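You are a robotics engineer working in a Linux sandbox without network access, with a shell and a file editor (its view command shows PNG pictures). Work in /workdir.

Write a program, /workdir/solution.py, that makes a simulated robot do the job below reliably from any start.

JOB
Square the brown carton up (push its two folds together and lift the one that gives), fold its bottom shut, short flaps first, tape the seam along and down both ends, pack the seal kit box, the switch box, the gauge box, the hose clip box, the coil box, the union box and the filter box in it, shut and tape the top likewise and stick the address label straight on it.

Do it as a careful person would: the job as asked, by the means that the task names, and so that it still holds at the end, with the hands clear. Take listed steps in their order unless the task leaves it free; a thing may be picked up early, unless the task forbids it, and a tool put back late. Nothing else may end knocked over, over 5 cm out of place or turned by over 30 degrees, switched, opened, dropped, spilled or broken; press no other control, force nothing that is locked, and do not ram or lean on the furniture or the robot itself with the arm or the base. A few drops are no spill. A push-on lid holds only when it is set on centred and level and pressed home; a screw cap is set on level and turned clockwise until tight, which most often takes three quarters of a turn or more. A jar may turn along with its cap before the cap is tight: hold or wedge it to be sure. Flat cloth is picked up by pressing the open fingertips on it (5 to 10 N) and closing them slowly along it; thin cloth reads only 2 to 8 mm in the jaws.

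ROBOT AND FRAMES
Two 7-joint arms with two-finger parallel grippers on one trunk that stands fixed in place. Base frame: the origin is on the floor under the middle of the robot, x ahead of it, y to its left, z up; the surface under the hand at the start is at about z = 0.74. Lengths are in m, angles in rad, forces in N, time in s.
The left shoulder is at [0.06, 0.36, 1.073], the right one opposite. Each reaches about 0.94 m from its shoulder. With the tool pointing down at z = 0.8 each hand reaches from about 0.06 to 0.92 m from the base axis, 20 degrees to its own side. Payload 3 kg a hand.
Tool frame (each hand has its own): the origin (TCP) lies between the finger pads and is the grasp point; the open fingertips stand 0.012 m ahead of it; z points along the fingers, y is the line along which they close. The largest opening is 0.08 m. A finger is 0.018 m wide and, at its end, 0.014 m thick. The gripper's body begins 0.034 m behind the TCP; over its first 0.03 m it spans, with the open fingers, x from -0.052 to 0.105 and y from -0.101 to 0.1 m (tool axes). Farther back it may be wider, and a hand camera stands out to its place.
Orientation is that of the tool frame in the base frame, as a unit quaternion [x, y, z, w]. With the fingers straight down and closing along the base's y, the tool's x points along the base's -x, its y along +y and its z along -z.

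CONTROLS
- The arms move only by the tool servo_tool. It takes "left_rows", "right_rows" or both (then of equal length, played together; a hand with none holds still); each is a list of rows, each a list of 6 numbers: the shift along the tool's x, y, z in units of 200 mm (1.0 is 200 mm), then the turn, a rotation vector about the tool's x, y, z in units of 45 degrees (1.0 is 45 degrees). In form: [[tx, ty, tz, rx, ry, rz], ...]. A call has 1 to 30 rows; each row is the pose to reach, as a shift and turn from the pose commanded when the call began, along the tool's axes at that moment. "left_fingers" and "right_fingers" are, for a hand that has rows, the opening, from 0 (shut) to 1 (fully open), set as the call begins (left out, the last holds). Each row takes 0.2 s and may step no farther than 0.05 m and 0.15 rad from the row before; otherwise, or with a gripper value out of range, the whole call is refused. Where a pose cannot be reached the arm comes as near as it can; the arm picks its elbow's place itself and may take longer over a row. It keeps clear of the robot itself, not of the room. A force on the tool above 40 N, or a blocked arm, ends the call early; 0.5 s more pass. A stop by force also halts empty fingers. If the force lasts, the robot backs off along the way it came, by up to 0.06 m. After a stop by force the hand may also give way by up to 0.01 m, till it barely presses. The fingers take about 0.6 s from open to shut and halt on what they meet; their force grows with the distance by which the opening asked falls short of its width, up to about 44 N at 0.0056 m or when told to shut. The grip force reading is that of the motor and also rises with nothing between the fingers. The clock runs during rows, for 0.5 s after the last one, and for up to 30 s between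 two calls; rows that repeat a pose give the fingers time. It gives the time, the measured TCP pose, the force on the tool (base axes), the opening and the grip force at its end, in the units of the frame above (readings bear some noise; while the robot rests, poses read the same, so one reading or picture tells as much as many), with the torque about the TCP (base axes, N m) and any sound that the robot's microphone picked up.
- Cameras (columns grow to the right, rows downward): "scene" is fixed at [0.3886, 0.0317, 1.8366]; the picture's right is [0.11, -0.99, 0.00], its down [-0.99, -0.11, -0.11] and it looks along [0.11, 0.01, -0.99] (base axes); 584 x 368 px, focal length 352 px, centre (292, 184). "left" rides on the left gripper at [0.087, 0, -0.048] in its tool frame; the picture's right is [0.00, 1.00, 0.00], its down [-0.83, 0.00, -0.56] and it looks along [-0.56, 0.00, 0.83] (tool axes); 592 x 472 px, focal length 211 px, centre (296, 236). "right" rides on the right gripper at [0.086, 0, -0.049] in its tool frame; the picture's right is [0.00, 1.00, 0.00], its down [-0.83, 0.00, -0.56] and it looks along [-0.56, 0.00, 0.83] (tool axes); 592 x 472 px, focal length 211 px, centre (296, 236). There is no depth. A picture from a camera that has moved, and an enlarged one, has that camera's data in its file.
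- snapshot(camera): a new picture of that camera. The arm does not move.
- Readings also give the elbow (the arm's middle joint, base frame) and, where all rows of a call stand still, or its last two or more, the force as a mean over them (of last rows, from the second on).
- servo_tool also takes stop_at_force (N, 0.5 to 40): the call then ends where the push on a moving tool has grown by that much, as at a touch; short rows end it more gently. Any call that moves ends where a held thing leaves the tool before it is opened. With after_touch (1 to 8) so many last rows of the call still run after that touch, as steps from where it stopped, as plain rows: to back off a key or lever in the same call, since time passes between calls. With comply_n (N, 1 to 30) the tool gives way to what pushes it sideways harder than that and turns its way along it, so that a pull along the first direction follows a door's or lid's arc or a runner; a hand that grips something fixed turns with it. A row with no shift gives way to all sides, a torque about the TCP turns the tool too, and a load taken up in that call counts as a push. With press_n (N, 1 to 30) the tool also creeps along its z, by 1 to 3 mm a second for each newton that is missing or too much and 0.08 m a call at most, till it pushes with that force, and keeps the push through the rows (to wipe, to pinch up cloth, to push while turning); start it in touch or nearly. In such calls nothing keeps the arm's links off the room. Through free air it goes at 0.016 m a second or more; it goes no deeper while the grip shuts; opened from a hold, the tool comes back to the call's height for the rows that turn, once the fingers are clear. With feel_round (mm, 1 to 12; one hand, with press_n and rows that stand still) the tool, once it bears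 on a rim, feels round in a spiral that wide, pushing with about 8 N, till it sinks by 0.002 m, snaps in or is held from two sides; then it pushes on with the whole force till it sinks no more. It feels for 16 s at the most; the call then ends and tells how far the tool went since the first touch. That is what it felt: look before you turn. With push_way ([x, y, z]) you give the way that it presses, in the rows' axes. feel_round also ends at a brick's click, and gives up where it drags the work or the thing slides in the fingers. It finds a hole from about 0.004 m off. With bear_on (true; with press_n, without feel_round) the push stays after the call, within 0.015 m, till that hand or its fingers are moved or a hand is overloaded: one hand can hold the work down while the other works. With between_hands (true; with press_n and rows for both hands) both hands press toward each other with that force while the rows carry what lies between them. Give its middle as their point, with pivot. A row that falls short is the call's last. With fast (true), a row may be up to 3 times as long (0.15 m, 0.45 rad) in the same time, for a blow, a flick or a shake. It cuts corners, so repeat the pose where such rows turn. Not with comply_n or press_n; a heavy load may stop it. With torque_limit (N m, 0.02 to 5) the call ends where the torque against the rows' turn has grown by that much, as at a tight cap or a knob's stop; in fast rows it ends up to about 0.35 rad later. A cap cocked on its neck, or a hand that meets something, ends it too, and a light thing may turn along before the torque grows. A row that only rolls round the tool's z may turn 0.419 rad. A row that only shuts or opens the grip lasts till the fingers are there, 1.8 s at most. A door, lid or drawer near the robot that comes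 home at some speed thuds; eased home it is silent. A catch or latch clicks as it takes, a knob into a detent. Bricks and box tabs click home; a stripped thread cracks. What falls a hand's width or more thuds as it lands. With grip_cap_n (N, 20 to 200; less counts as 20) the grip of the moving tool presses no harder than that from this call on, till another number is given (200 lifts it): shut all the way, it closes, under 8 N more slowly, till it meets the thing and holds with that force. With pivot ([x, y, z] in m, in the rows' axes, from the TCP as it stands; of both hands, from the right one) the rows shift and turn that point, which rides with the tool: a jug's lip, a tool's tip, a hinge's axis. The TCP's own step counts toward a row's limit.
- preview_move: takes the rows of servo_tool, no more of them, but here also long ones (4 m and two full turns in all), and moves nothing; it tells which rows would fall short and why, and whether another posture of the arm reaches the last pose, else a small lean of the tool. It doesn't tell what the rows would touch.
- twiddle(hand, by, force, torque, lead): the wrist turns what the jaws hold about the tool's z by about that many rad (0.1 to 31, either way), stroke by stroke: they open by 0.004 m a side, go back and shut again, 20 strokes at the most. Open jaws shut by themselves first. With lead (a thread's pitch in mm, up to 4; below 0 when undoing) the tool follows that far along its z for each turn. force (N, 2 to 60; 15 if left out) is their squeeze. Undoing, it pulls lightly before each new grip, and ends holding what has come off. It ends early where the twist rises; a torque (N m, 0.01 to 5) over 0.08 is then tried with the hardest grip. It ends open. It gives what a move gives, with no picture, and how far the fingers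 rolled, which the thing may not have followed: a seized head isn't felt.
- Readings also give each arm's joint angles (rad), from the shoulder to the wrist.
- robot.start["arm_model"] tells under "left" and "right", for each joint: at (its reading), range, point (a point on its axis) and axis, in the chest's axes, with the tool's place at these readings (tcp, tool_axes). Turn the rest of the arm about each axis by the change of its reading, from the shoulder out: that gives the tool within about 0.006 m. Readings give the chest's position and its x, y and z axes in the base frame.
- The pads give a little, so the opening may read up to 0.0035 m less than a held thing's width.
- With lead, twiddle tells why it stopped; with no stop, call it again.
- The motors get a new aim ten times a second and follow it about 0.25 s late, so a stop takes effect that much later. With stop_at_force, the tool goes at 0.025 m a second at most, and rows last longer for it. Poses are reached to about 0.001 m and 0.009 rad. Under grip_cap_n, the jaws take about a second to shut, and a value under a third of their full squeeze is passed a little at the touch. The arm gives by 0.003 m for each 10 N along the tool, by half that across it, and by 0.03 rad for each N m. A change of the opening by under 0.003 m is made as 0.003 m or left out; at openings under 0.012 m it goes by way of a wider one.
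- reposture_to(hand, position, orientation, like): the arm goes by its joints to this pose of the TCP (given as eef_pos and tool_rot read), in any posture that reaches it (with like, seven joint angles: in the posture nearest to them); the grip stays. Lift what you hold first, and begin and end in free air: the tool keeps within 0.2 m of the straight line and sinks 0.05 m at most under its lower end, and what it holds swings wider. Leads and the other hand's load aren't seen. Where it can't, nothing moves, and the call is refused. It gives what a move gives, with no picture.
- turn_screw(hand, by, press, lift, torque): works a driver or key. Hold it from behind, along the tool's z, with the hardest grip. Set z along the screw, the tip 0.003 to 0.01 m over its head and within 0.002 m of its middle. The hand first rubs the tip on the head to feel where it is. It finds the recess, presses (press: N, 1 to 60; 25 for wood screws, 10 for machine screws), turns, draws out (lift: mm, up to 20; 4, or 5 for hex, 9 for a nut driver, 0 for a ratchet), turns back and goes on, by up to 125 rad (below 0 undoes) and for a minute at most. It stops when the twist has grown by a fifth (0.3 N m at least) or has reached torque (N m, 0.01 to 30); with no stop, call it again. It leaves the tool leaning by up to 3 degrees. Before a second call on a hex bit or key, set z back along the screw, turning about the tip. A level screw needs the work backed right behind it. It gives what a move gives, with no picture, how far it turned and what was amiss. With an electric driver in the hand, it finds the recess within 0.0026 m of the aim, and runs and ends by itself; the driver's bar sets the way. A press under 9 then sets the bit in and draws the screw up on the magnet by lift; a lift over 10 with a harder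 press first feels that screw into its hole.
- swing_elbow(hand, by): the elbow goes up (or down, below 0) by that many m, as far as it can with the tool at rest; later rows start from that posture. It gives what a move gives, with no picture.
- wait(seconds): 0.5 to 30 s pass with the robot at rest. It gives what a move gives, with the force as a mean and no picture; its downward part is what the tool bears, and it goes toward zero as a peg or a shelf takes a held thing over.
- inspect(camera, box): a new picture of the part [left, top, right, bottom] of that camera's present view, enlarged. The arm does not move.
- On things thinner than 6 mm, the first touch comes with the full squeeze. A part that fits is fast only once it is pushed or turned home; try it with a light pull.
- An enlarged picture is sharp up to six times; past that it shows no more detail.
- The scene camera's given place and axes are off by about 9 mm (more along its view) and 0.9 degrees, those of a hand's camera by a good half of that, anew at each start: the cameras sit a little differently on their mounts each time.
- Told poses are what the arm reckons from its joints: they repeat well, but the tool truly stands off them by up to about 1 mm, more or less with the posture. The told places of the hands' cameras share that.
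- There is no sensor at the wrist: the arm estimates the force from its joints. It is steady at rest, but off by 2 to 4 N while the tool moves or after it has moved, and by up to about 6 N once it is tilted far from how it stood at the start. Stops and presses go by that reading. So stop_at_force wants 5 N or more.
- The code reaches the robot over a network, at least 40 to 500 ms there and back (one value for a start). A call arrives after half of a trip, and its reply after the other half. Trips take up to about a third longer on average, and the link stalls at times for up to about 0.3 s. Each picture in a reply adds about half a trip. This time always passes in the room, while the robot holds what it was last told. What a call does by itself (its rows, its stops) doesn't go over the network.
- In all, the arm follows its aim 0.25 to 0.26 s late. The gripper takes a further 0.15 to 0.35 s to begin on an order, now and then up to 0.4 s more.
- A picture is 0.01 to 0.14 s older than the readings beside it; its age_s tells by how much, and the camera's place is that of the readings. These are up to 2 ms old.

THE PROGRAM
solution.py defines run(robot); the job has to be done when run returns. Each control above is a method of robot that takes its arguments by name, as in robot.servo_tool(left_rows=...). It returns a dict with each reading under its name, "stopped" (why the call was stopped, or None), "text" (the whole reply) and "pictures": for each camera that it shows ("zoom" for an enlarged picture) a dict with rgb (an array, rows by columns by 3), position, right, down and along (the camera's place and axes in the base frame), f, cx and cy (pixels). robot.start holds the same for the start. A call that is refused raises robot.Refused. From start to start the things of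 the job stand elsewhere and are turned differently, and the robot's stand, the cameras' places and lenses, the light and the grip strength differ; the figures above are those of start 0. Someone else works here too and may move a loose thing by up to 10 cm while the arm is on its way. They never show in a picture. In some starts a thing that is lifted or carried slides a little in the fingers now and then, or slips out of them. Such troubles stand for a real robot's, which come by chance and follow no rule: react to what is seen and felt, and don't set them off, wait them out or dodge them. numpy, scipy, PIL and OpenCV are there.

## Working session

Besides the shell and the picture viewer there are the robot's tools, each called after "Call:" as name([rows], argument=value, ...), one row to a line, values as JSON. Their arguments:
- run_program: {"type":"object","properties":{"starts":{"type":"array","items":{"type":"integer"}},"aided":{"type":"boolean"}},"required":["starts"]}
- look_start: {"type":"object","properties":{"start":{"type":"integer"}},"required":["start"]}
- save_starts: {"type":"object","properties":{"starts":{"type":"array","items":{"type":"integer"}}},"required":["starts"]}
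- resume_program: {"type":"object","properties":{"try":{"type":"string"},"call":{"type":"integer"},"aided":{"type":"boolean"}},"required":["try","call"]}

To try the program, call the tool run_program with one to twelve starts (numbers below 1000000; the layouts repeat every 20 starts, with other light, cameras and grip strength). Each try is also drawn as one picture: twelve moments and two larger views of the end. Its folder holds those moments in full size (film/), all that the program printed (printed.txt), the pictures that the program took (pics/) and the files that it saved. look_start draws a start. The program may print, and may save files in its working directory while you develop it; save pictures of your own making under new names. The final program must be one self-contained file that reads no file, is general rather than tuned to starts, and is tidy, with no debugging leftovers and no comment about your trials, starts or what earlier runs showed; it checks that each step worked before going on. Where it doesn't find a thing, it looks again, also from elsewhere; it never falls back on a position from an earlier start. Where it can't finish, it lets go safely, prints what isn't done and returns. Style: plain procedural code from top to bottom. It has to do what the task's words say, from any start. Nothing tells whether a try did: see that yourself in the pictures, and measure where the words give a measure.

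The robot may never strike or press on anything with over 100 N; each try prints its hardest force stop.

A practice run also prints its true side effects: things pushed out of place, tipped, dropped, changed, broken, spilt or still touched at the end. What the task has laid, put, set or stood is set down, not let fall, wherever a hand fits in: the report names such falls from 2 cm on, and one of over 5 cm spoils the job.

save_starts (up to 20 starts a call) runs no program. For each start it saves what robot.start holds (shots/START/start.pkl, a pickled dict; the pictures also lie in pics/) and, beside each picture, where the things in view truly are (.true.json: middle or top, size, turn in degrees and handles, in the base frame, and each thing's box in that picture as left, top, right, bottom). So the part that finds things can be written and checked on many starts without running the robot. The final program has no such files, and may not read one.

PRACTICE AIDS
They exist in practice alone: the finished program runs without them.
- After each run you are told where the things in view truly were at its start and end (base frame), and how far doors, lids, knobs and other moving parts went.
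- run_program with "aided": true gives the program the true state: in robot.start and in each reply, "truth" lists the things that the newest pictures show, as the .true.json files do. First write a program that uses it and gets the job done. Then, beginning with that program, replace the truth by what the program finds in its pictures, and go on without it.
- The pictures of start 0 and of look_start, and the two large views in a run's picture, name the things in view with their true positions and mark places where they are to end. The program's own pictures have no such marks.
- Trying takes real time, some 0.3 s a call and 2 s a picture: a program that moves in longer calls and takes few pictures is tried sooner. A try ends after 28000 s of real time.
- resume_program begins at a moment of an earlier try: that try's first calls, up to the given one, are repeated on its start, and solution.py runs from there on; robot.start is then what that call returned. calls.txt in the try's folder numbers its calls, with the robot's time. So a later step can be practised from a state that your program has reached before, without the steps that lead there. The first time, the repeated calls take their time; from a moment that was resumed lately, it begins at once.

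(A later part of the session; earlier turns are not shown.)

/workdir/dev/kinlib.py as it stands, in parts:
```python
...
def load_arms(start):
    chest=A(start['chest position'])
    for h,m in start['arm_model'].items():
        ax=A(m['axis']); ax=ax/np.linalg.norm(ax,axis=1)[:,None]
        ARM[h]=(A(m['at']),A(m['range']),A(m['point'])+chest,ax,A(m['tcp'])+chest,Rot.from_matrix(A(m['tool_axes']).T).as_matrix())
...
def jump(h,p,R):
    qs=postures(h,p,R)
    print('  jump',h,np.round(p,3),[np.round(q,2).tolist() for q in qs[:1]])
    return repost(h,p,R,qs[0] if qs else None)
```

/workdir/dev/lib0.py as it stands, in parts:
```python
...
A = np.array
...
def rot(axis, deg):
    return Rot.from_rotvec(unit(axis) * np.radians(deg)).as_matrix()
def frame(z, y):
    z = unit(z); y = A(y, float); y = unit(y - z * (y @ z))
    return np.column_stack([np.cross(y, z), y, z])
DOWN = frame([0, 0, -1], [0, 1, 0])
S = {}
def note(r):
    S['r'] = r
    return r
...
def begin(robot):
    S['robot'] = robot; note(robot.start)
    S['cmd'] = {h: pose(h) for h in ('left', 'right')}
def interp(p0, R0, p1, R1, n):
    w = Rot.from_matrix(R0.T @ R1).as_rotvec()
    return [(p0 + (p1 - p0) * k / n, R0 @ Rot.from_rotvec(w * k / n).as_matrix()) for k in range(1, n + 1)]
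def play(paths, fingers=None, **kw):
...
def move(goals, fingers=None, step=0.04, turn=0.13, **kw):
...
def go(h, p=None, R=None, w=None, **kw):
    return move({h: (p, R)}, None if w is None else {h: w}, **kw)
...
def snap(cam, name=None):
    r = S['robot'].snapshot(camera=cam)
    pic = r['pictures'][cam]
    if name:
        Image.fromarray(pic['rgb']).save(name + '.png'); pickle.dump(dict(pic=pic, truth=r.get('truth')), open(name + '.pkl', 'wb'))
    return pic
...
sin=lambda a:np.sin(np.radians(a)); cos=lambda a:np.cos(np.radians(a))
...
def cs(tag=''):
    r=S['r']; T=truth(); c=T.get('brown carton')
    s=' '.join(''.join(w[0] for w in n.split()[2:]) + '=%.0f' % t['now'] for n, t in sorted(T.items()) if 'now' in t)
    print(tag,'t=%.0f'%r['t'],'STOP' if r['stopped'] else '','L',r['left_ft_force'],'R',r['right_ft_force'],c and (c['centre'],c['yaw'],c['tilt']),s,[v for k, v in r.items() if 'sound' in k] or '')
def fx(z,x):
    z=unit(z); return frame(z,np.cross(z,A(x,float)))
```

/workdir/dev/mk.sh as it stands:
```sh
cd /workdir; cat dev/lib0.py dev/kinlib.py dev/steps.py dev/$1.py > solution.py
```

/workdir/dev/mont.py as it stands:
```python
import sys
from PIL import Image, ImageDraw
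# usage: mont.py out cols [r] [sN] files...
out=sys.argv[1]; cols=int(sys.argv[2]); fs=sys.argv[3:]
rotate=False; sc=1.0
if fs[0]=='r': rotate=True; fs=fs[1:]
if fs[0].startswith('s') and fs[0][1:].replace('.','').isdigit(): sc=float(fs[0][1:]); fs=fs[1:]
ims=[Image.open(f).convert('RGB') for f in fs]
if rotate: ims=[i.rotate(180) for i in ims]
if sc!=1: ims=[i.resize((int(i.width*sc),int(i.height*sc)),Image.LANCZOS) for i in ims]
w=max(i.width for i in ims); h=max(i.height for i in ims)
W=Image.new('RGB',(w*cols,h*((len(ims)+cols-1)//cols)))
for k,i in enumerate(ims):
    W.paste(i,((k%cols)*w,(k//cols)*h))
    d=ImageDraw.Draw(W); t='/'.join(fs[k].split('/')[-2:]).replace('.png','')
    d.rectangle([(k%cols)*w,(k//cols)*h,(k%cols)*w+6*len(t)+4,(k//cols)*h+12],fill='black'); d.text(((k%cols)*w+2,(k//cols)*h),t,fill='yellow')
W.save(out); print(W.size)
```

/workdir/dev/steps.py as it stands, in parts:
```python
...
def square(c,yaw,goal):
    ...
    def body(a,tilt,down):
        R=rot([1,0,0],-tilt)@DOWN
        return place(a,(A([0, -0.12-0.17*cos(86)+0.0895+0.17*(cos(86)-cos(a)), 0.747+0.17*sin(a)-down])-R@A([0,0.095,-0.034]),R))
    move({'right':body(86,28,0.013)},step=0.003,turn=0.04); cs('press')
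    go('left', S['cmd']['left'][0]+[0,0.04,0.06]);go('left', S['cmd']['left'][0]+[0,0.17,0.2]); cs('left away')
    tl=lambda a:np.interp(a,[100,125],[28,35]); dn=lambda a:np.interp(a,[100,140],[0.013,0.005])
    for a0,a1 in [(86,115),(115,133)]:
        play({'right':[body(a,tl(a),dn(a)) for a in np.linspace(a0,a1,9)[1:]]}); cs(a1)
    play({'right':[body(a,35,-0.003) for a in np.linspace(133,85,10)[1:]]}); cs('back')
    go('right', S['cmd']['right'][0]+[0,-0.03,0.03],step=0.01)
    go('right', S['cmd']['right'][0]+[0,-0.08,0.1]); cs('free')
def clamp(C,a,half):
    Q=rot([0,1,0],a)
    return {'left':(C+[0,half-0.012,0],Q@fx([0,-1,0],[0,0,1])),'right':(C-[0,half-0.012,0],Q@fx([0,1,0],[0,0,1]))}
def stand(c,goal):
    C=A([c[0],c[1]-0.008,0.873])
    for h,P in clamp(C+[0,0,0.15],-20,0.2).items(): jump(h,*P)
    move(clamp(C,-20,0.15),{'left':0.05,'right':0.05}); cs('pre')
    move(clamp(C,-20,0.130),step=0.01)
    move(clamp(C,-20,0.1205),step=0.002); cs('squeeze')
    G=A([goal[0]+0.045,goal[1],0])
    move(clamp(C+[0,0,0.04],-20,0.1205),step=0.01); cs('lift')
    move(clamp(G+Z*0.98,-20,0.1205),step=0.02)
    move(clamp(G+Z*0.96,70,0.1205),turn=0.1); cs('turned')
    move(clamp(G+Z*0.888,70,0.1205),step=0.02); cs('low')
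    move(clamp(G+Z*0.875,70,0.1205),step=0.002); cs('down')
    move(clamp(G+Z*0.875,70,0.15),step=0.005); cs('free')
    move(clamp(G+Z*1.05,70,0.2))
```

View /workdir/runs/021_start15/film.png

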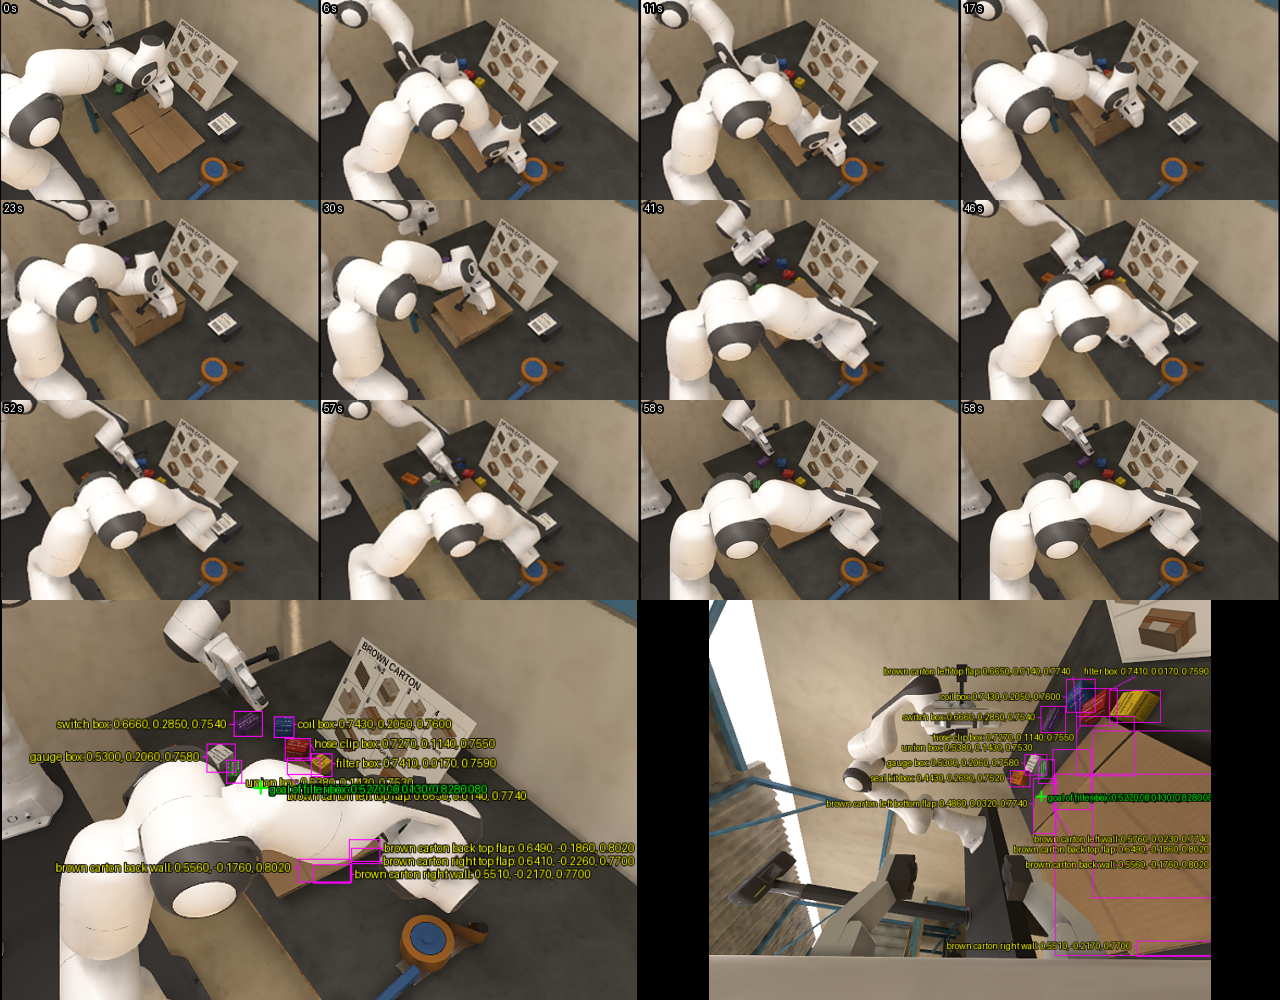

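```bash
cd /workdir; head -20 runs/021_start15/calls.txt | tr '\n' ';'
cat > dev/p10.py <<'E'
def run(robot):
    begin(robot); load_arms(robot.start)
    def body(a,tilt,down):
        R=rot([1,0,0],-tilt)@DOWN
        return (A([0.55, -0.12-0.12-0.17*cos(86)+0.0895+0.17*(cos(86)-cos(a)), 0.747+0.17*sin(a)-down])-R@A([0,0.095,-0.034]),R)
    note(robot.wait(seconds=HOLD)); cs('held')
    for a in (128,122,115,108,100,92,85):
        go('right',*body(a,35,0.003),step=0.005); cs(a)
    go('right', S['cmd']['right'][0]+[0,0,0.03],step=0.005); cs('up')
    note(robot.wait(seconds=10)); cs('wait')
    note(robot.wait(seconds=20)); cs('wait')
HOLD=25
E
sh dev/mk.sh p10
```

```text
1 3.2 s servo_tool;2 4.5 s servo_tool;3 6.1 s servo_tool;4 7.7 s servo_tool;5 9.5 s servo_tool;6 11.2 s servo_tool;7 13.0 s servo_tool;8 14.8 s servo_tool;9 16.6 s servo_tool;10 18.2 s servo_tool;11 19.6 s servo_tool;12 20.5 s servo_tool;13 23.3 s servo_tool;14 25.4 s servo_tool;15 27.6 s servo_tool;16 30.0 s servo_tool;17 31.6 s servo_tool;18 32.9 s servo_tool;19 33.0 s snapshot;20 37.1 s reposture_to;
```

Call:
resume_program(try="021_start15", call=15, aided=true)

```text
start 15: the program ran to its end; ended at 97 s after 11 calls; force stops 0; side effects: none; picture: runs/022_start15/film.png
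truly, at the start (base frame, m): brown carton middle [0.56, -0.115, 0.742], turned -90.0 degrees; seal kit box middle [0.443, 0.269, 0.752], turned -68.0 degrees; brown carton inside top [0.515, -0.115, 0.828], turned -90.0 degrees; switch box middle [0.666, 0.285, 0.754], turned -169.0 degrees; gauge box middle [0.53, 0.206, 0.758], turned 104.0 degrees; hose clip box middle [0.724, 0.108, 0.755], turned -52.0 degrees; coil box middle [0.743, 0.205, 0.76], turned 144.0 degrees; union box middle [0.534, 0.112, 0.753], turned -128.0 degrees; filter box middle [0.737, 0.017, 0.759], turned 18.0 degrees; address label middle [0.79, -0.4, 0.815], turned -90.0 degrees; brown carton back wall middle [0.56, -0.285, 0.752], turned to 178.0 degrees (shut 90.0, open 0.0); brown carton back bottom flap middle [0.466, -0.285, 0.752], turned to 0.0 degrees (shut 90.0, open 0.0); brown carton back top flap middle [0.654, -0.285, 0.752], turned to 0.0 degrees (shut 90.0, open 0.0); brown carton front bottom flap middle [0.466, -0.115, 0.742], turned to 0.0 degrees (shut 90.0, open 0.0); brown carton left wall middle [0.56, -0.08, 0.749], turned to 2.0 degrees (shut 90.0, open 0.0); brown carton left bottom flap middle [0.47, -0.08, 0.749], turned to 0.0 degrees (shut 90.0, open 0.0)
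truly, at the end (base frame, m): brown carton middle [0.55, -0.124, 0.742], turned -91.0 degrees; seal kit box middle [0.443, 0.269, 0.752], turned -68.0 degrees; switch box middle [0.666, 0.285, 0.754], turned -169.0 degrees; gauge box middle [0.53, 0.206, 0.758], turned 104.0 degrees; hose clip box middle [0.724, 0.108, 0.755], turned -52.0 degrees; coil box middle [0.743, 0.205, 0.76], turned 144.0 degrees; union box middle [0.534, 0.112, 0.753], turned -128.0 degrees; filter box middle [0.737, 0.017, 0.759], turned 18.0 degrees; address label middle [0.79, -0.4, 0.815], turned -90.0 degrees; brown carton back wall middle [0.55, -0.134, 0.915], turned to 93.5 degrees (shut 90.0, open 0.0); brown carton right wall middle [0.548, -0.251, 0.828], turned to 86.5 degrees (shut 90.0, open 0.0); brown carton back top flap middle [0.644, -0.135, 0.915], turned to 0.0 degrees (shut 90.0, open 0.0); brown carton right top flap middle [0.638, -0.252, 0.828], turned to 0.0 degrees (shut 90.0, open 0.0); brown carton back bottom flap middle [0.456, -0.133, 0.915], turned to 0.0 degrees (shut 90.0, open 0.0); brown carton right bottom flap middle [0.458, -0.249, 0.828], turned to 0.0 degrees (shut 90.0, open 0.0); brown carton front top flap middle [0.644, -0.125, 0.742], turned to 0.1 degrees (shut 90.0, open 0.0)
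truly, parts that move: brown carton back wall turns from 90 (shut) to 0 (open) degrees: 178 at the start, 45.7 to 178 on the way, 93.5 at the end; brown carton back bottom flap turns from 90 (shut) to 0 (open) degrees: 0 at the start, 0 to 0 on the way, 0 at the end; brown carton back top flap turns from 90 (shut) to 0 (open) degrees: 0 at the start, 0 to 0 on the way, 0 at the end; brown carton front bottom flap turns from 90 (shut) to 0 (open) degrees: 0 at the start, 0 to 0.1 on the way, 0.1 at the end; brown carton left wall turns from 90 (shut) to 0 (open) degrees: 2 at the start, 2 to 134.3 on the way, 86.5 at the end; brown carton left bottom flap turns from 90 (shut) to 0 (open) degrees: 0 at the start, 0 to 0 on the way, 0 at the end; brown carton left top flap turns from 90 (shut) to 0 (open) degrees: 0 at the start, 0 to 0 on the way, 0 at the end; brown carton front top flap turns from 90 (shut) to 0 (open) degrees: 0 at the start, 0 to 0.1 on the way, 0.1 at the end
held t=53  L [1.1, 1.8, -2.5] R [-1.7, -0.2, 3.1] ([0.55, -0.122, 0.742], -91.0, 0) bbf=0 btf=0 bw=46 fbf=0 ftf=0 lw=134 
128 t=54  L [1.1, 1.8, -2.5] R [-2.3, 2.2, -1.1] ([0.55, -0.123, 0.742], -91.0, 0) bbf=0 btf=0 bw=51 fbf=0 ftf=0 lw=129 
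122 t=56  L [1.1, 1.7, -2.5] R [-1.4, 3.2, 0.2] ([0.55, -0.124, 0.742], -91.0, 0) bbf=0 btf=0 bw=57 fbf=0 ftf=0 lw=123 
115 t=58  L [1.2, 1.8, -2.5] R [-2.5, 2.7, 0.8] ([0.55, -0.124, 0.742], -91.0, 0) bbf=0 btf=0 bw=64 fbf=0 ftf=0 lw=116 
108 t=59  L [1.2, 1.9, -2.4] R [0.2, 3.5, 1.4] ([0.55, -0.124, 0.742], -91.0, 0) bbf=0 btf=0 bw=70 fbf=0 ftf=0 lw=110 
100 t=61  L [1.3, 1.9, -2.5] R [-2.7, 2.6, 0.5] ([0.55, -0.124, 0.742], -91.0, 0) bbf=0 btf=0 bw=79 fbf=0 ftf=0 lw=101 
92 t=62  L [1.2, 1.9, -2.5] R [-0.4, 2.5, 3.7] ([0.55, -0.124, 0.742], -91.0, 0) bbf=0 btf=0 bw=87 fbf=0 ftf=0 lw=93 
85 t=64  L [1.2, 1.9, -2.5] R [-0.3, 0.9, 3.4] ([0.55, -0.124, 0.742], -91.0, 0) bbf=0 btf=0 bw=93 fbf=0 ftf=0 lw=87 
up t=66  L [1.2, 1.9, -2.5] R [-1.6, 0.8, -2.4] ([0.55, -0.124, 0.742], -91.0, 0) bbf=0 btf=0 bw=94 fbf=0 ftf=0 lw=86 
wait t=76  L [1.2, 1.8, -2.5] R [-1.5, 0.7, -2.6] ([0.55, -0.124, 0.742], -91.0, 0) bbf=0 btf=0 bw=94 fbf=0 ftf=0 lw=86 
wait t=97  L [1.1, 1.9, -2.5] R [-1.6, 0.8, -2.7] ([0.55, -0.124, 0.742], -91.0, 0) bbf=0 btf=0 bw=94 fbf=0 ftf=0 lw=86
```

```bash
cd /workdir
python - <<'E'
s=open('/workdir/dev/steps.py').read()
s=s.replace("""    play({'right':[body(a,35,-0.003) for a in np.linspace(133,85,10)[1:]]}); cs('back')
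    go('right', S['cmd']['right'][0]+[0,-0.03,0.03],step=0.01)
""","""    note(S['robot'].wait(seconds=20))
    play({'right':[body(a,35,0.003) for a in np.linspace(133,88.5,25)[1:]]}); cs('back')
    go('right', S['cmd']['right'][0]+[0,0,0.02],step=0.005)
""").replace("C=A([c[0],c[1]-0.008,0.873])","C=A([c[0],c[1]-0.003,0.873])")
open('/workdir/dev/steps.py','w').write(s)
E
sh dev/mk.sh p9
```

```text
(no output)
```

Call:
run_program(starts=[15], aided=true)

```text
start 15: the program ran to its end; ended at 82 s after 33 calls; force stops 6, the hardest at 46 N; side effects: none; picture: runs/023_start15/film.png
truly, at the start (base frame, m): brown carton middle [0.56, -0.115, 0.742], turned -90.0 degrees; seal kit box middle [0.443, 0.269, 0.752], turned -68.0 degrees; brown carton inside top [0.515, -0.115, 0.828], turned -90.0 degrees; switch box middle [0.666, 0.285, 0.754], turned -169.0 degrees; gauge box middle [0.53, 0.206, 0.758], turned 104.0 degrees; hose clip box middle [0.724, 0.108, 0.755], turned -52.0 degrees; coil box middle [0.743, 0.205, 0.76], turned 144.0 degrees; union box middle [0.534, 0.112, 0.753], turned -128.0 degrees; filter box middle [0.737, 0.017, 0.759], turned 18.0 degrees; address label middle [0.79, -0.4, 0.815], turned -90.0 degrees; brown carton back wall middle [0.56, -0.285, 0.752], turned to 178.0 degrees (shut 90.0, open 0.0); brown carton back bottom flap middle [0.466, -0.285, 0.752], turned to 0.0 degrees (shut 90.0, open 0.0); brown carton back top flap middle [0.654, -0.285, 0.752], turned to 0.0 degrees (shut 90.0, open 0.0); brown carton front bottom flap middle [0.466, -0.115, 0.742], turned to 0.0 degrees (shut 90.0, open 0.0); brown carton left wall middle [0.56, -0.08, 0.749], turned to 2.0 degrees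 (shut 90.0, open 0.0); brown carton left bottom flap middle [0.47, -0.08, 0.749], turned to 0.0 degrees (shut 90.0, open 0.0)
truly, at the end (base frame, m): brown carton middle [0.537, -0.121, 0.742], turned -92.0 degrees; seal kit box middle [0.443, 0.269, 0.752], turned -68.0 degrees; switch box middle [0.666, 0.285, 0.754], turned -169.0 degrees; gauge box middle [0.53, 0.206, 0.758], turned 104.0 degrees; hose clip box middle [0.724, 0.108, 0.755], turned -52.0 degrees; coil box middle [0.743, 0.205, 0.76], turned 144.0 degrees; union box middle [0.534, 0.112, 0.753], turned -128.0 degrees; filter box middle [0.726, 0.014, 0.761], turned -155.0 degrees; brown carton right top flap middle [0.622, -0.246, 0.829], turned to -0.1 degrees (shut 90.0, open 0.0); brown carton back top flap middle [0.631, -0.123, 0.914], turned to 1.5 degrees (shut 90.0, open 0.0); brown carton left top flap middle [0.632, -0.003, 0.829], turned to 1.0 degrees (shut 90.0, open 0.0); brown carton left wall middle [0.542, 0.002, 0.829], turned to 90.7 degrees (shut 90.0, open 0.0); brown carton back wall middle [0.537, -0.119, 0.915], turned to 89.3 degrees (shut 90.0, open 0.0); brown carton right wall middle [0.532, -0.242, 0.829], turned to 90.7 degrees (shut 90.0, open 0.0); brown carton left bottom flap middle [0.452, 0.005, 0.829], turned to -0.0 degrees (shut 90.0, open 0.0); brown carton back bottom flap middle [0.444, -0.115, 0.915], turned to 0.3 degrees (shut 90.0, open 0.0)
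truly, parts that move: brown carton back wall turns from 90 (shut) to 0 (open) degrees: 178 at the start, 45.9 to 178 on the way, 89.3 at the end; brown carton back bottom flap turns from 90 (shut) to 0 (open) degrees: 0 at the start, 0 to 0.3 on the way, 0.3 at the end; brown carton back top flap turns from 90 (shut) to 0 (open) degrees: 0 at the start, 0 to 9.1 on the way, 1.5 at the end; brown carton front bottom flap turns from 90 (shut) to 0 (open) degrees: 0 at the start, 0 to 0.2 on the way, 0.2 at the end; brown carton left wall turns from 90 (shut) to 0 (open) degrees: 2 at the start, 2 to 134.1 on the way, 90.7 at the end; brown carton left bottom flap turns from 90 (shut) to 0 (open) degrees: 0 at the start, 0 to 0 on the way, -0 at the end; brown carton left top flap turns from 90 (shut) to 0 (open) degrees: 0 at the start, -0.4 to 1 on the way, 1 at the end; brown carton front top flap turns from 90 (shut) to 0 (open) degrees: 0 at the start, 0 to 0.1 on the way, 0.1 at the end
9 -0.0025  0.0689] 0.031
low t=76 STOP L [2.3, 4.1, 5.4] R [-0.2, -3.4, 8.1] ([0.54, -0.122, 0.744], -92.0, 2) btf=9 bw=91 ltf=0 lw=89 rtf=0 rw=89 
  off left stopped in row 11 (right hand): the force on the tool passed its limit at 4 [ 0.0074 -0.0002  0.0564] 0.048
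  off right stopped in row 11 (right hand): the force on the tool passed its limit at 4 [ 0.0079 -0.0039  0.0551] 0.056
down t=78 STOP L [1.7, 3.6, 7.8] R [-0.4, -1.8, 9.8] ([0.54, -0.122, 0.745], -92.0, 4) btf=7 bw=92 ltf=0 lw=88 rtf=0 rw=88 
  off left stopped in row 6 (right hand): the force on the tool passed its limit at 44 [ 0.0099 -0.0278  0.0784] 0.084
  off right stopped in row 6 (right hand): the force on the tool passed its limit at 44 [0.0108 0.0221 0.0753] 0.078
free t=80 STOP L [0.6, 3.2, 7.3] R [0.0, -1.9, 8.6] ([0.54, -0.121, 0.746], -92.0, 4) btf=6 bw=91 ltf=1 lw=89 rtf=-0 rw=89 
 t=82  L [1.3, 2.2, -2.4] R [-0.6, -0.4, -0.4] ([0.537, -0.121, 0.742], -92.0, 0) btf=2 bw=89 ltf=1 lw=91 rtf=-0 rw=91 
    {'name': 'brown carton', 'centre': [0.537, -0.121, 0.742], 'size': [0.24, 0.101, 0.004], 'yaw': -92.0, 'tilt': 0, 'foot_top_z': [0.74, 0.743]}
    {'name': 'brown carton inside', 'top': [0.493, -0.119, 0.828], 'size': [0.228, 0.158], 'yaw': -92.0}
    {'name': 'brown carton right top flap', 'centre': [0.622, -0.246, 0.829], 'handles': [[0.657, -0.247, 0.829]], 'moves': 'turns', 'axis': [0.0, 0.01, 1.0], 'pivot': [0.579, -0.244, 0.829], 'now': -0.1, 'shut_open': [90.0, 0.0]}
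    {'name': 'brown carton back top flap', 'centre': [0.631, -0.123, 0.914], 'handles': [[0.666, -0.124, 0.913]], 'moves': 'turns', 'axis': [0.04, 1.0, 0.0], 'pivot': [0.588, -0.121, 0.915], 'now': 1.5, 'shut_open': [90.0, 0.0]}
    {'name': 'brown carton left top flap', 'centre': [0.632, -0.003, 0.829], 'handles': [[0.667, -0.005, 0.829]], 'moves': 'turns', 'axis': [0.0, -0.01, -1.0], 'pivot': [0.589, 0.0, 0.829], 'now': 1.0, 'shut_open': [90.0, 0.0]}
    {'name': 'brown carton left wall', 'centre': [0.542, 0.002, 0.829], 'moves': 'turns', 'axis': [-1.0, 0.04, 0.0], 'pivot': [0.542, 0.001, 0.914], 'now': 90.7, 'shut_open': [90.0, 0.0]}
    {'name': 'brown carton back wall', 'centre': [0.537, -0.119, 0.915], 'moves': 'turns', 'axis': [-1.0, 0.04, 0.0], 'pivot': [0.532, -0.239, 0.913], 'now': 89.3, 'shut_open': [90.0, 0.0]}
    {'name': 'brown carton right wall', 'centre': [0.532, -0.242, 0.829], 'moves': 'turns', 'axis': [-1.0, 0.04, 0.0], 'pivot': [0.532, -0.241, 0.743], 'now': 90.7, 'shut_open': [90.0, 0.0]}
```

```bash
cd /workdir; sed -n '10,13p;23,34p' runs/023_start15/printed.txt | cut -c1-220; cat runs/023_start15/calls.txt | tr '\n' ';'; python dev/mont.py /tmp/m.png 3 runs/023_start15/film/0{7,8,9}*.png
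```

```text
133 t=28  L [1.1, 0.9, -2.4] R [-1.6, 1.4, 4.0] ([0.55, -0.122, 0.742], -91.0, 0) bbf=0 btf=0 bw=46 fbf=0 ftf=0 lw=134 
back t=54  L [1.1, 0.9, -2.8] R [-2.9, 2.3, -0.4] ([0.55, -0.122, 0.742], -91.0, 0) bbf=0 btf=0 bw=91 fbf=0 ftf=0 lw=89 
free t=57  L [1.0, 0.6, -3.2] R [-2.7, 1.2, -1.0] ([0.55, -0.122, 0.742], -91.0, 0) bbf=0 btf=0 bw=91 lbf=-0 ltf=-0 lw=89 
 t=57  L [1.0, 0.6, -3.2] R [-2.7, 1.2, -1.0] ([0.55, -0.122, 0.742], -91.0, 0) bbf=0 btf=0 bw=91 lbf=-0 ltf=-0 lw=89 
  jump right [ 0.55  -0.311  1.023] [[-0.35, 0.29, 0.0, 2.2, 1.29, 1.78, 0.27]]
pre t=66  L [1.6, 3.3, -1.9] R [-1.1, -0.7, -0.6] ([0.55, -0.122, 0.742], -91.0, 0) lbf=-0 ltf=-0 lw=89 rbf=0 rtf=0 rw=89 
  off left  [0.0026 0.0173 0.0001] 0.007
  off right  [ 0.0016 -0.0179  0.0001] 0.015
  off left stopped in row 2 (left hand): the force on the tool passed its limit at 40  [0.0025 0.0272 0.0001] 0.006
  off right stopped in row 2 (left hand): the force on the tool passed its limit at 40  [ 0.0017 -0.0277  0.0001] 0.015
squeeze t=68 STOP L [-0.4, 6.7, -1.2] R [-1.0, -2.8, -1.2] ([0.551, -0.123, 0.742], -91.0, 0) lbf=-0 ltf=-0 lw=90 rbf=0 rtf=0 rw=90 
  off left stopped in row 5 (left hand): the force on the tool passed its limit at 42  [ 0.0051  0.0275 -0.0152] 0.015
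  off right stopped in row 5 (left hand): the force on the tool passed its limit at 42  [ 0.0037 -0.0276 -0.013 ] 0.02
lift t=69 STOP L [0.2, 6.5, -2.0] R [-1.3, -4.4, -1.5] ([0.556, -0.125, 0.745], -91.0, 1) lbf=-0 ltf=-0 lw=91 rbf=0 rtf=0 rw=90 
  off left stopped in row 5 (left hand): the force on the tool passed its limit at 46  [-0.0056  0.0231 -0.0249] 0.017
  off right stopped in row 5 (left hand): the force on the tool passed its limit at 46  [-0.0084 -0.0269 -0.0238] 0.026
1 3.2 s servo_tool;2 4.5 s servo_tool;3 6.1 s servo_tool;4 7.7 s servo_tool;5 9.5 s servo_tool;6 11.2 s servo_tool;7 13.1 s servo_tool;8 14.8 s servo_tool;9 16.6 s servo_tool;10 18.2 s servo_tool;11 19.6 s servo_tool;12 20.7 s servo_tool;13 23.4 s servo_tool;14 25.6 s servo_tool;15 27.8 s servo_tool;16 48.3 s wait;17 53.7 s servo_tool;18 55.3 s servo_tool;19 56.7 s servo_tool;20 56.8 s snapshot;21 60.8 s reposture_to;22 64.3 s reposture_to;23 65.7 s servo_tool;24 66.8 s servo_tool;25 67.8 s servo_tool;26 69.3 s servo_tool;27 70.8 s servo_tool;28 74.6 s servo_tool;29 75.7 s servo_tool;30 78.3 s servo_tool;31 80.0 s servo_tool;32 81.6 s servo_tool;33 81.6 s snapshot;(1920, 400)
```

View /tmp/m.png

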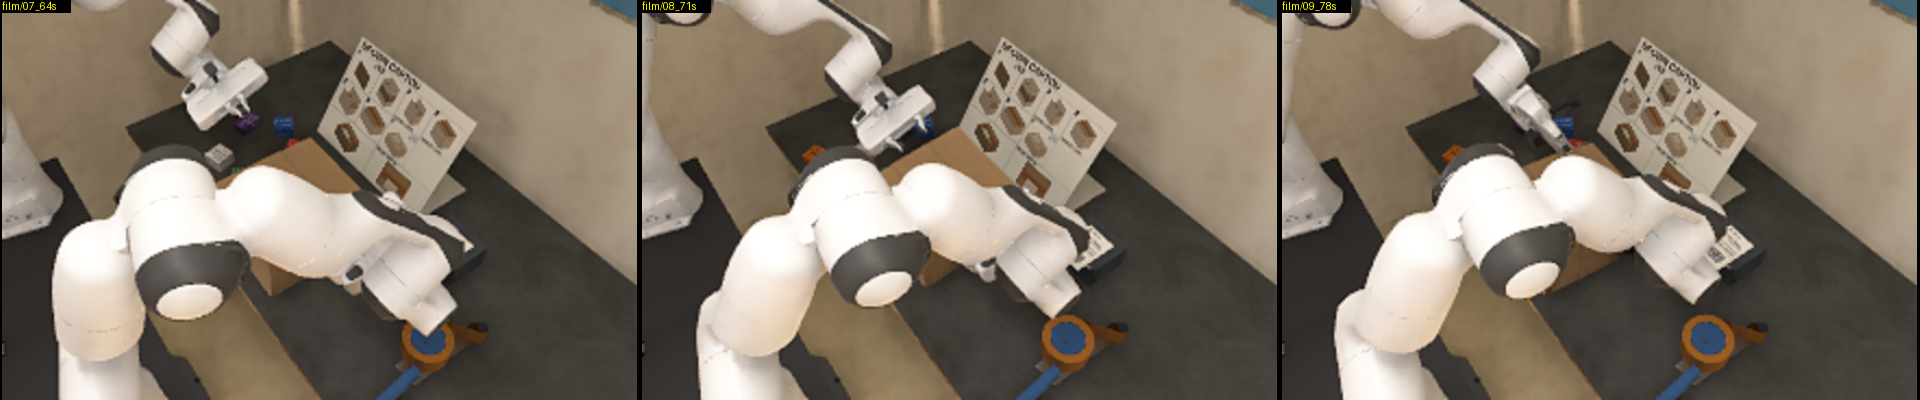

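```bash
cd /workdir; sed -i 's/half-0.012/half+0.012/g' dev/steps.py
cat > dev/p9.py <<'E'
def run(robot):
    begin(robot); load_arms(robot.start)
    stand((0.55,-0.12),(0.55,-0.12))
    snap('scene','c2'); cs()
E
sh dev/mk.sh p9
```

```text
(no output)
```

Call:
resume_program(try="023_start15", call=20, aided=true)

```text
start 15: the program ran to its end; ended at 82 s after 13 calls; force stops 0; side effects: none; picture: runs/024_start15/film.png
truly, at the start (base frame, m): brown carton middle [0.56, -0.115, 0.742], turned -90.0 degrees; seal kit box middle [0.443, 0.269, 0.752], turned -68.0 degrees; brown carton inside top [0.515, -0.115, 0.828], turned -90.0 degrees; switch box middle [0.666, 0.285, 0.754], turned -169.0 degrees; gauge box middle [0.53, 0.206, 0.758], turned 104.0 degrees; hose clip box middle [0.724, 0.108, 0.755], turned -52.0 degrees; coil box middle [0.743, 0.205, 0.76], turned 144.0 degrees; union box middle [0.534, 0.112, 0.753], turned -128.0 degrees; filter box middle [0.737, 0.017, 0.759], turned 18.0 degrees; address label middle [0.79, -0.4, 0.815], turned -90.0 degrees; brown carton back wall middle [0.56, -0.285, 0.752], turned to 178.0 degrees (shut 90.0, open 0.0); brown carton back bottom flap middle [0.466, -0.285, 0.752], turned to 0.0 degrees (shut 90.0, open 0.0); brown carton back top flap middle [0.654, -0.285, 0.752], turned to 0.0 degrees (shut 90.0, open 0.0); brown carton front bottom flap middle [0.466, -0.115, 0.742], turned to 0.0 degrees (shut 90.0, open 0.0); brown carton left wall middle [0.56, -0.08, 0.749], turned to 2.0 degrees (shut 90.0, open 0.0); brown carton left bottom flap middle [0.47, -0.08, 0.749], turned to 0.0 degrees (shut 90.0, open 0.0)
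truly, at the end (base frame, m): brown carton middle [0.463, -0.121, 0.876], turned -91.0 degrees; seal kit box middle [0.443, 0.269, 0.752], turned -68.0 degrees; switch box middle [0.666, 0.285, 0.754], turned -169.0 degrees; gauge box middle [0.53, 0.206, 0.758], turned 104.0 degrees; hose clip box middle [0.724, 0.108, 0.755], turned -52.0 degrees; coil box middle [0.743, 0.205, 0.76], turned 144.0 degrees; union box middle [0.534, 0.112, 0.753], turned -128.0 degrees; filter box middle [0.737, 0.017, 0.759], turned 18.0 degrees; brown carton left bottom flap middle [0.552, 0.002, 0.966], turned to -0.0 degrees (shut 90.0, open 0.0); brown carton right bottom flap middle [0.547, -0.242, 0.966], turned to 0.0 degrees (shut 90.0, open 0.0); brown carton left wall middle [0.552, 0.002, 0.876], turned to 91.2 degrees (shut 90.0, open 0.0); brown carton right wall middle [0.548, -0.242, 0.876], turned to 91.2 degrees (shut 90.0, open 0.0); brown carton back bottom flap middle [0.636, -0.12, 0.97], turned to 0.0 degrees (shut 90.0, open 0.0); brown carton front bottom flap middle [0.463, -0.121, 0.97], turned to 0.2 degrees (shut 90.0, open 0.0); brown carton back wall middle [0.636, -0.12, 0.876], turned to 88.8 degrees (shut 90.0, open 0.0); brown carton left top flap middle [0.552, 0.002, 0.787], turned to -0.0 degrees (shut 90.0, open 0.0)
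truly, parts that move: brown carton back wall turns from 90 (shut) to 0 (open) degrees: 178 at the start, 45.9 to 178 on the way, 88.8 at the end; brown carton back bottom flap turns from 90 (shut) to 0 (open) degrees: 0 at the start, 0 to 0 on the way, 0 at the end; brown carton back top flap turns from 90 (shut) to 0 (open) degrees: 0 at the start, 0 to 0 on the way, 0 at the end; brown carton front bottom flap turns from 90 (shut) to 0 (open) degrees: 0 at the start, 0 to 0.2 on the way, 0.2 at the end; brown carton left wall turns from 90 (shut) to 0 (open) degrees: 2 at the start, 2 to 134.1 on the way, 91.2 at the end; brown carton left bottom flap turns from 90 (shut) to 0 (open) degrees: 0 at the start, 0 to 0 on the way, -0 at the end; brown carton left top flap turns from 90 (shut) to 0 (open) degrees: 0 at the start, 0 to 0 on the way, -0 at the end; brown carton front top flap turns from 90 (shut) to 0 (open) degrees: 0 at the start, 0 to 0.1 on the way, 0.1 at the end
  jump left [0.55  0.089 1.023] [[0.12, 0.24, 0.03, 2.29, 1.69, 1.48, 0.26]]
  jump right [ 0.55  -0.335  1.023] [[-0.4, 0.31, 0.0, 2.17, 1.25, 1.81, 0.27]]
pre t=66  L [0.6, 3.1, -1.6] R [-0.8, -0.9, -1.6] ([0.55, -0.122, 0.742], -91.0, 0) lbf=-0 ltf=-0 lw=89 rbf=0 rtf=0 rw=89 
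squeeze t=68  L [-2.1, 11.2, -0.3] R [0.4, -8.0, -1.4] ([0.55, -0.123, 0.742], -90.0, 0) lbf=-0 ltf=-0 lw=90 rbf=0 rtf=0 rw=90 
lift t=70  L [-1.6, 10.6, -2.2] R [-0.3, -6.4, -3.1] ([0.55, -0.124, 0.781], -91.0, 0) lbf=-0 ltf=-0 lw=90 rbf=0 rtf=0 rw=90 
turned t=75  L [1.2, 10.2, -1.8] R [-0.6, -7.0, -2.2] ([0.464, -0.121, 0.951], -91.0, 86) lbf=-0 ltf=-0 lw=91 rbf=0 rtf=0 rw=91 
low t=77  L [1.4, 8.9, -0.6] R [-0.2, -7.5, -2.1] ([0.463, -0.122, 0.878], -91.0, 86) lbf=-0 ltf=-0 lw=92 rbf=0 rtf=0 rw=91 
down t=79  L [0.8, 8.5, 2.7] R [-1.5, -7.2, -0.2] ([0.463, -0.121, 0.876], -91.0, 90) lbf=-0 ltf=-0 lw=91 rbf=0 rtf=0 rw=91 
free t=80  L [0.7, 1.6, -1.4] R [-1.6, 0.7, -1.6] ([0.463, -0.121, 0.876], -91.0, 90) lbf=-0 ltf=-0 lw=91 rbf=0 rtf=0 rw=91 
 t=82  L [1.0, 1.6, -2.6] R [-0.4, 0.5, -2.0] ([0.463, -0.121, 0.876], -91.0, 90) bbf=0 fbf=0 lbf=-0 lw=91 rbf=0 rw=91
```

```bash
cd /workdir
cat >> dev/steps.py <<'E'
def shortpose(C,zh,sg,b,s,gap=0.0,tau=45,off=0.028):
    d=A([0,-sg*sin(b),cos(b)]); n=A([0,sg*cos(b),sin(b)])
    R=fx([0,-sg*sin(tau),-cos(tau)],[-1,0,0])
    h=0.012*abs(n@R[:,2])+0.0115*abs(n@R[:,1])
    return A([C[0]+off,C[1]+sg*0.12,zh])+s*d+(0.0035+h+gap)*n,R
def shorts(C,zh,bs,gap=0.0):
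    s=lambda b:np.interp(b,[45,90,135],[0.06,0.05,0.04])
    return play({h:[shortpose(C,zh,sg,b,s(b),gap) for b in bs] for h,sg in(('left',1),('right',-1))})
E
cat > dev/p11.py <<'E'
def run(robot):
    begin(robot); load_arms(robot.start)
    C=(0.55,-0.12); zh=0.923
    move({h:shortpose(C,zh,sg,0,0.06,0.05) for h,sg in(('left',1),('right',-1))},{'left':0,'right':0}); snap('scene'); cs('pre')
    L=lambda a,b,n:np.linspace(a,b,n+1)[1:]
    shorts(C,zh,[0],0.01)
    for a,b in[(-8,20),(20,45),(45,70),(70,90)]:
        shorts(C,zh,L(a,b,5)); cs(b)
    snap('scene','d0')
    for a,b in[(90,60),(60,10)]:
        shorts(C,zh,L(a,b,8)); cs(b)
    shorts(C,zh,L(10,90,12)); cs(90)
    note(robot.wait(seconds=30)); cs('held')
    for a,b in[(90,60),(60,10)]:
        shorts(C,zh,L(a,b,8)); cs(b)
    for a,b in[(10,90),(90,110),(110,125),(125,135)]:
        shorts(C,zh,L(a,b,10 if b==90 else 4)); cs(b)
    snap('scene','d1')
    for a,b in[(135,100),(100,40)]:
        shorts(C,zh,L(a,b,10)); cs(b)
    shorts(C,zh,L(40,135,15)); cs(135)
    note(robot.wait(seconds=30)); cs('held')
    for a,b in[(135,100),(100,40)]:
        shorts(C,zh,L(a,b,10)); cs(b)
    note(robot.wait(seconds=30)); cs('rest')
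E
sh dev/mk.sh p11
```

```text
(no output)
```

Call:
resume_program(try="024_start15", call=33, aided=true)

```text
start 15: the program ran to its end; ended at 219 s after 26 calls; force stops 0; side effects: none; picture: runs/025_start15/film.png
truly, at the start (base frame, m): brown carton middle [0.56, -0.115, 0.742], turned -90.0 degrees; seal kit box middle [0.443, 0.269, 0.752], turned -68.0 degrees; brown carton inside top [0.515, -0.115, 0.828], turned -90.0 degrees; switch box middle [0.666, 0.285, 0.754], turned -169.0 degrees; gauge box middle [0.53, 0.206, 0.758], turned 104.0 degrees; hose clip box middle [0.724, 0.108, 0.755], turned -52.0 degrees; coil box middle [0.743, 0.205, 0.76], turned 144.0 degrees; union box middle [0.534, 0.112, 0.753], turned -128.0 degrees; filter box middle [0.737, 0.017, 0.759], turned 18.0 degrees; address label middle [0.79, -0.4, 0.815], turned -90.0 degrees; brown carton back wall middle [0.56, -0.285, 0.752], turned to 178.0 degrees (shut 90.0, open 0.0); brown carton back bottom flap middle [0.466, -0.285, 0.752], turned to 0.0 degrees (shut 90.0, open 0.0); brown carton back top flap middle [0.654, -0.285, 0.752], turned to 0.0 degrees (shut 90.0, open 0.0); brown carton front bottom flap middle [0.466, -0.115, 0.742], turned to 0.0 degrees (shut 90.0, open 0.0); brown carton left wall middle [0.56, -0.08, 0.749], turned to 2.0 degrees (shut 90.0, open 0.0); brown carton left bottom flap middle [0.47, -0.08, 0.749], turned to 0.0 degrees (shut 90.0, open 0.0)
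truly, at the end (base frame, m): brown carton middle [0.467, -0.12, 0.876], turned -90.0 degrees; seal kit box middle [0.443, 0.269, 0.752], turned -68.0 degrees; brown carton inside top [0.554, -0.121, 0.921], turned -90.0 degrees; switch box middle [0.666, 0.285, 0.754], turned -169.0 degrees; gauge box middle [0.53, 0.206, 0.758], turned 104.0 degrees; hose clip box middle [0.724, 0.108, 0.755], turned -52.0 degrees; coil box middle [0.743, 0.205, 0.76], turned 144.0 degrees; union box middle [0.534, 0.112, 0.753], turned -128.0 degrees; filter box middle [0.737, 0.017, 0.759], turned 18.0 degrees; address label middle [0.79, -0.4, 0.815], turned -90.0 degrees; brown carton left bottom flap middle [0.555, -0.04, 0.934], turned to 75.1 degrees (shut 90.0, open 0.0); brown carton right bottom flap middle [0.553, -0.2, 0.935], turned to 74.5 degrees (shut 90.0, open 0.0); brown carton left wall middle [0.555, 0.002, 0.876], turned to 90.4 degrees (shut 90.0, open 0.0); brown carton right wall middle [0.553, -0.242, 0.876], turned to 90.4 degrees (shut 90.0, open 0.0); brown carton back bottom flap middle [0.641, -0.12, 0.97], turned to 0.0 degrees (shut 90.0, open 0.0); brown carton front bottom flap middle [0.466, -0.12, 0.97], turned to -1.5 degrees (shut 90.0, open 0.0)
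truly, parts that move: brown carton back wall turns from 90 (shut) to 0 (open) degrees: 178 at the start, 88.7 to 178 on the way, 89.6 at the end; brown carton back bottom flap turns from 90 (shut) to 0 (open) degrees: 0 at the start, 0 to 0 on the way, 0 at the end; brown carton back top flap turns from 90 (shut) to 0 (open) degrees: 0 at the start, 0 to 0 on the way, 0 at the end; brown carton front bottom flap turns from 90 (shut) to 0 (open) degrees: 0 at the start, -1.5 to 0.2 on the way, -1.5 at the end; brown carton left wall turns from 90 (shut) to 0 (open) degrees: 2 at the start, 2 to 92 on the way, 90.4 at the end; brown carton left bottom flap turns from 90 (shut) to 0 (open) degrees: 0 at the start, 0 to 124.5 on the way, 75.1 at the end; brown carton right wall turns from 90 (shut) to 0 (open) degrees: 88.8 at the start, 88.8 to 92 on the way, 90.4 at the end; brown carton right top flap turns from 90 (shut) to 0 (open) degrees: 0 at the start, 0 to 0 on the way, 0 at the end
 
45 t=92  L [0.3, 7.4, -1.7] R [-0.7, -4.6, 1.9] ([0.467, -0.123, 0.876], -91.0, 90) bbf=0 fbf=0 lbf=42 lw=91 rbf=45 rw=91 
70 t=93  L [-0.5, 8.8, 0.8] R [0.4, -6.9, 3.0] ([0.467, -0.122, 0.876], -91.0, 90) bbf=0 bw=89 lbf=66 lw=91 rbf=68 rw=91 
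90 t=95  L [0.5, 7.3, 1.1] R [-1.0, -4.0, 3.5] ([0.467, -0.123, 0.876], -91.0, 90) bbf=0 bw=89 lbf=88 lw=91 rbf=88 rw=91 
60 t=97  L [-0.5, 2.1, -0.1] R [-0.4, -0.2, -1.9] ([0.466, -0.122, 0.876], -91.0, 90) bbf=0 bw=89 lbf=59 lw=91 rbf=60 rw=91 
10 t=99  L [1.7, 2.7, -3.1] R [0.1, 1.8, -1.0] ([0.467, -0.122, 0.876], -91.0, 90) bbf=0 fbf=-1 lbf=44 lw=91 rbf=44 rw=91 
90 t=102  L [1.1, 5.3, 1.3] R [-0.5, -3.3, 3.5] ([0.467, -0.121, 0.876], -91.0, 90) bbf=0 bw=89 lbf=89 lw=91 rbf=88 rw=91 
held t=133  L [0.9, 4.5, 1.3] R [-0.6, -3.0, 3.3] ([0.467, -0.121, 0.876], -91.0, 90) bbf=0 bw=89 lbf=89 lw=91 rbf=88 rw=91 
60 t=135  L [1.5, 3.3, -2.9] R [-0.6, 1.8, -1.0] ([0.466, -0.121, 0.876], -91.0, 90) bbf=0 bw=89 lbf=60 lw=91 rbf=61 rw=91 
10 t=137  L [0.8, 1.8, -1.6] R [-0.9, 1.1, -0.7] ([0.466, -0.121, 0.876], -91.0, 90) bbf=0 fbf=-1 lbf=52 lw=91 rbf=52 rw=91 
90 t=140  L [1.6, 7.8, 2.5] R [-1.1, -4.5, 2.6] ([0.467, -0.121, 0.876], -91.0, 90) bbf=0 bw=89 lbf=89 lw=91 rbf=88 rw=91 
110 t=141  L [0.7, 5.7, 3.1] R [-1.5, -1.8, 5.5] ([0.467, -0.121, 0.876], -91.0, 90) bbf=0 bw=89 lbf=109 lw=91 rbf=106 rw=91 
125 t=143  L [1.7, 1.4, 18.3] R [-2.3, 0.3, 22.2] ([0.468, -0.121, 0.876], -91.0, 90) bbf=0 bw=90 lbf=116 lw=90 rbf=115 rw=90 
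135 t=144  L [3.2, -6.6, 28.7] R [-3.0, 6.7, 32.2] ([0.468, -0.121, 0.876], -91.0, 90) bbf=0 bw=90 lbf=120 lw=90 rbf=120 rw=90 
100 t=147  L [1.4, 1.5, -0.1] R [-0.5, 2.1, -1.7] ([0.467, -0.12, 0.876], -91.0, 90) bbf=0 bw=89 lbf=100 lw=91 rbf=99 rw=91 
40 t=149  L [1.6, 2.4, -1.8] R [-1.2, 1.7, -1.8] ([0.467, -0.12, 0.876], -91.0, 90) bbf=0 fbf=-1 lbf=68 lw=91 rbf=67 rw=91 
135 t=153  L [2.5, -6.2, 28.7] R [-0.7, 6.9, 34.2] ([0.469, -0.12, 0.876], -91.0, 90) bbf=0 bw=90 lbf=121 lw=90 rbf=121 rw=90 
held t=184  L [1.4, -4.8, 28.0] R [-0.4, 6.0, 32.6] ([0.469, -0.12, 0.876], -91.0, 90) bbf=0 bw=90 lbf=124 lw=90 rbf=124 rw=90 
100 t=186  L [-0.9, 0.5, -0.9] R [0.1, 1.1, -0.9] ([0.467, -0.12, 0.876], -90.0, 90) bbf=0 bw=90 lbf=100 lw=90 rbf=100 rw=90 
40 t=189  L [-0.2, 1.8, -3.0] R [-0.2, 0.9, -2.7] ([0.467, -0.12, 0.876], -90.0, 90) bbf=0 fbf=-2 lbf=75 lw=90 rbf=74 rw=90 
rest t=219  L [-0.2, 1.9, -2.9] R [-0.3, 0.6, -2.6] ([0.467, -0.12, 0.876], -90.0, 90) bbf=0 fbf=-2 lbf=75 lw=90 rbf=74 rw=90
```

```bash
cd /workdir
cat runs/025_start15/calls.txt | tail -27 | tr '\n' ';'
cat >> dev/steps.py <<'E'
def longpose(C,zh,sg,b,s,gap=0.0,off=0.0):
    d=A([-sg*sin(b),0,cos(b)]); n=A([sg*cos(b),0,sin(b)])
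    tau=45 if sg>0 else 25
    R=frame([-sg*sin(tau),0,-cos(tau)],[0,1,0])
    h=0.011*abs(n@R[:,2])+0.008*abs(n@R[:,0])
    return A([C[0]+sg*0.0853,C[1]+off,zh])+s*d+(0.0035+h+gap)*n,R
def longs(C,zh,bs,gap=0.0):
    s=lambda b:np.interp(b,[45,90],[0.068,0.05])
    return play({h:[longpose(C,zh,sg,b,s(b),gap,0.02*sg) for b in bs] for h,sg in(('left',1),('right',-1))})
E
cat > dev/p12.py <<'E'
def run(robot):
    begin(robot); load_arms(robot.start)
    C=(0.5537,-0.12); zh=0.9265
    move({h:(S['cmd'][h][0]+[0,sg*0.08,0.1],None) for h,sg in(('left',1),('right',-1))})
    for h,sg in(('left',1),('right',-1)):
        p,R=longpose(C,zh,sg,0,0.068,0.02,0.02*sg); jump(h,p+[0,0,0.08],R); go(h,p,R)
    snap('scene','e0'); cs('pre')
    L=lambda a,b,n:np.linspace(a,b,n+1)[1:]
    longs(C,zh,[0],0.005)
    for a,b in[(-4,10),(10,20),(20,30),(30,45),(45,70),(70,85),(85,92)]:
        r=longs(C,zh,L(a,b,5)); cs(b)
        if r['stopped']: break
    snap('scene','e1'); snap('left','e2'); snap('right','e3'); cs()
    for a,b in[(90,60),(60,10)]:
        longs(C,zh,L(a,b,8)); cs(b)
E
sh dev/mk.sh p12
```

```text
33 82.4 s snapshot;34 87.6 s servo_tool;35 87.7 s snapshot;36 88.5 s servo_tool;37 90.0 s servo_tool;38 91.6 s servo_tool;39 93.2 s servo_tool;40 94.8 s servo_tool;41 94.8 s snapshot;42 97.2 s servo_tool;43 99.3 s servo_tool;44 102.3 s servo_tool;45 132.9 s wait;46 135.1 s servo_tool;47 137.2 s servo_tool;48 139.8 s servo_tool;49 141.2 s servo_tool;50 142.6 s servo_tool;51 144.0 s servo_tool;52 144.0 s snapshot;53 146.8 s servo_tool;54 149.3 s servo_tool;55 152.9 s servo_tool;56 183.5 s wait;57 186.1 s servo_tool;58 188.6 s servo_tool;59 219.2 s wait;
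```

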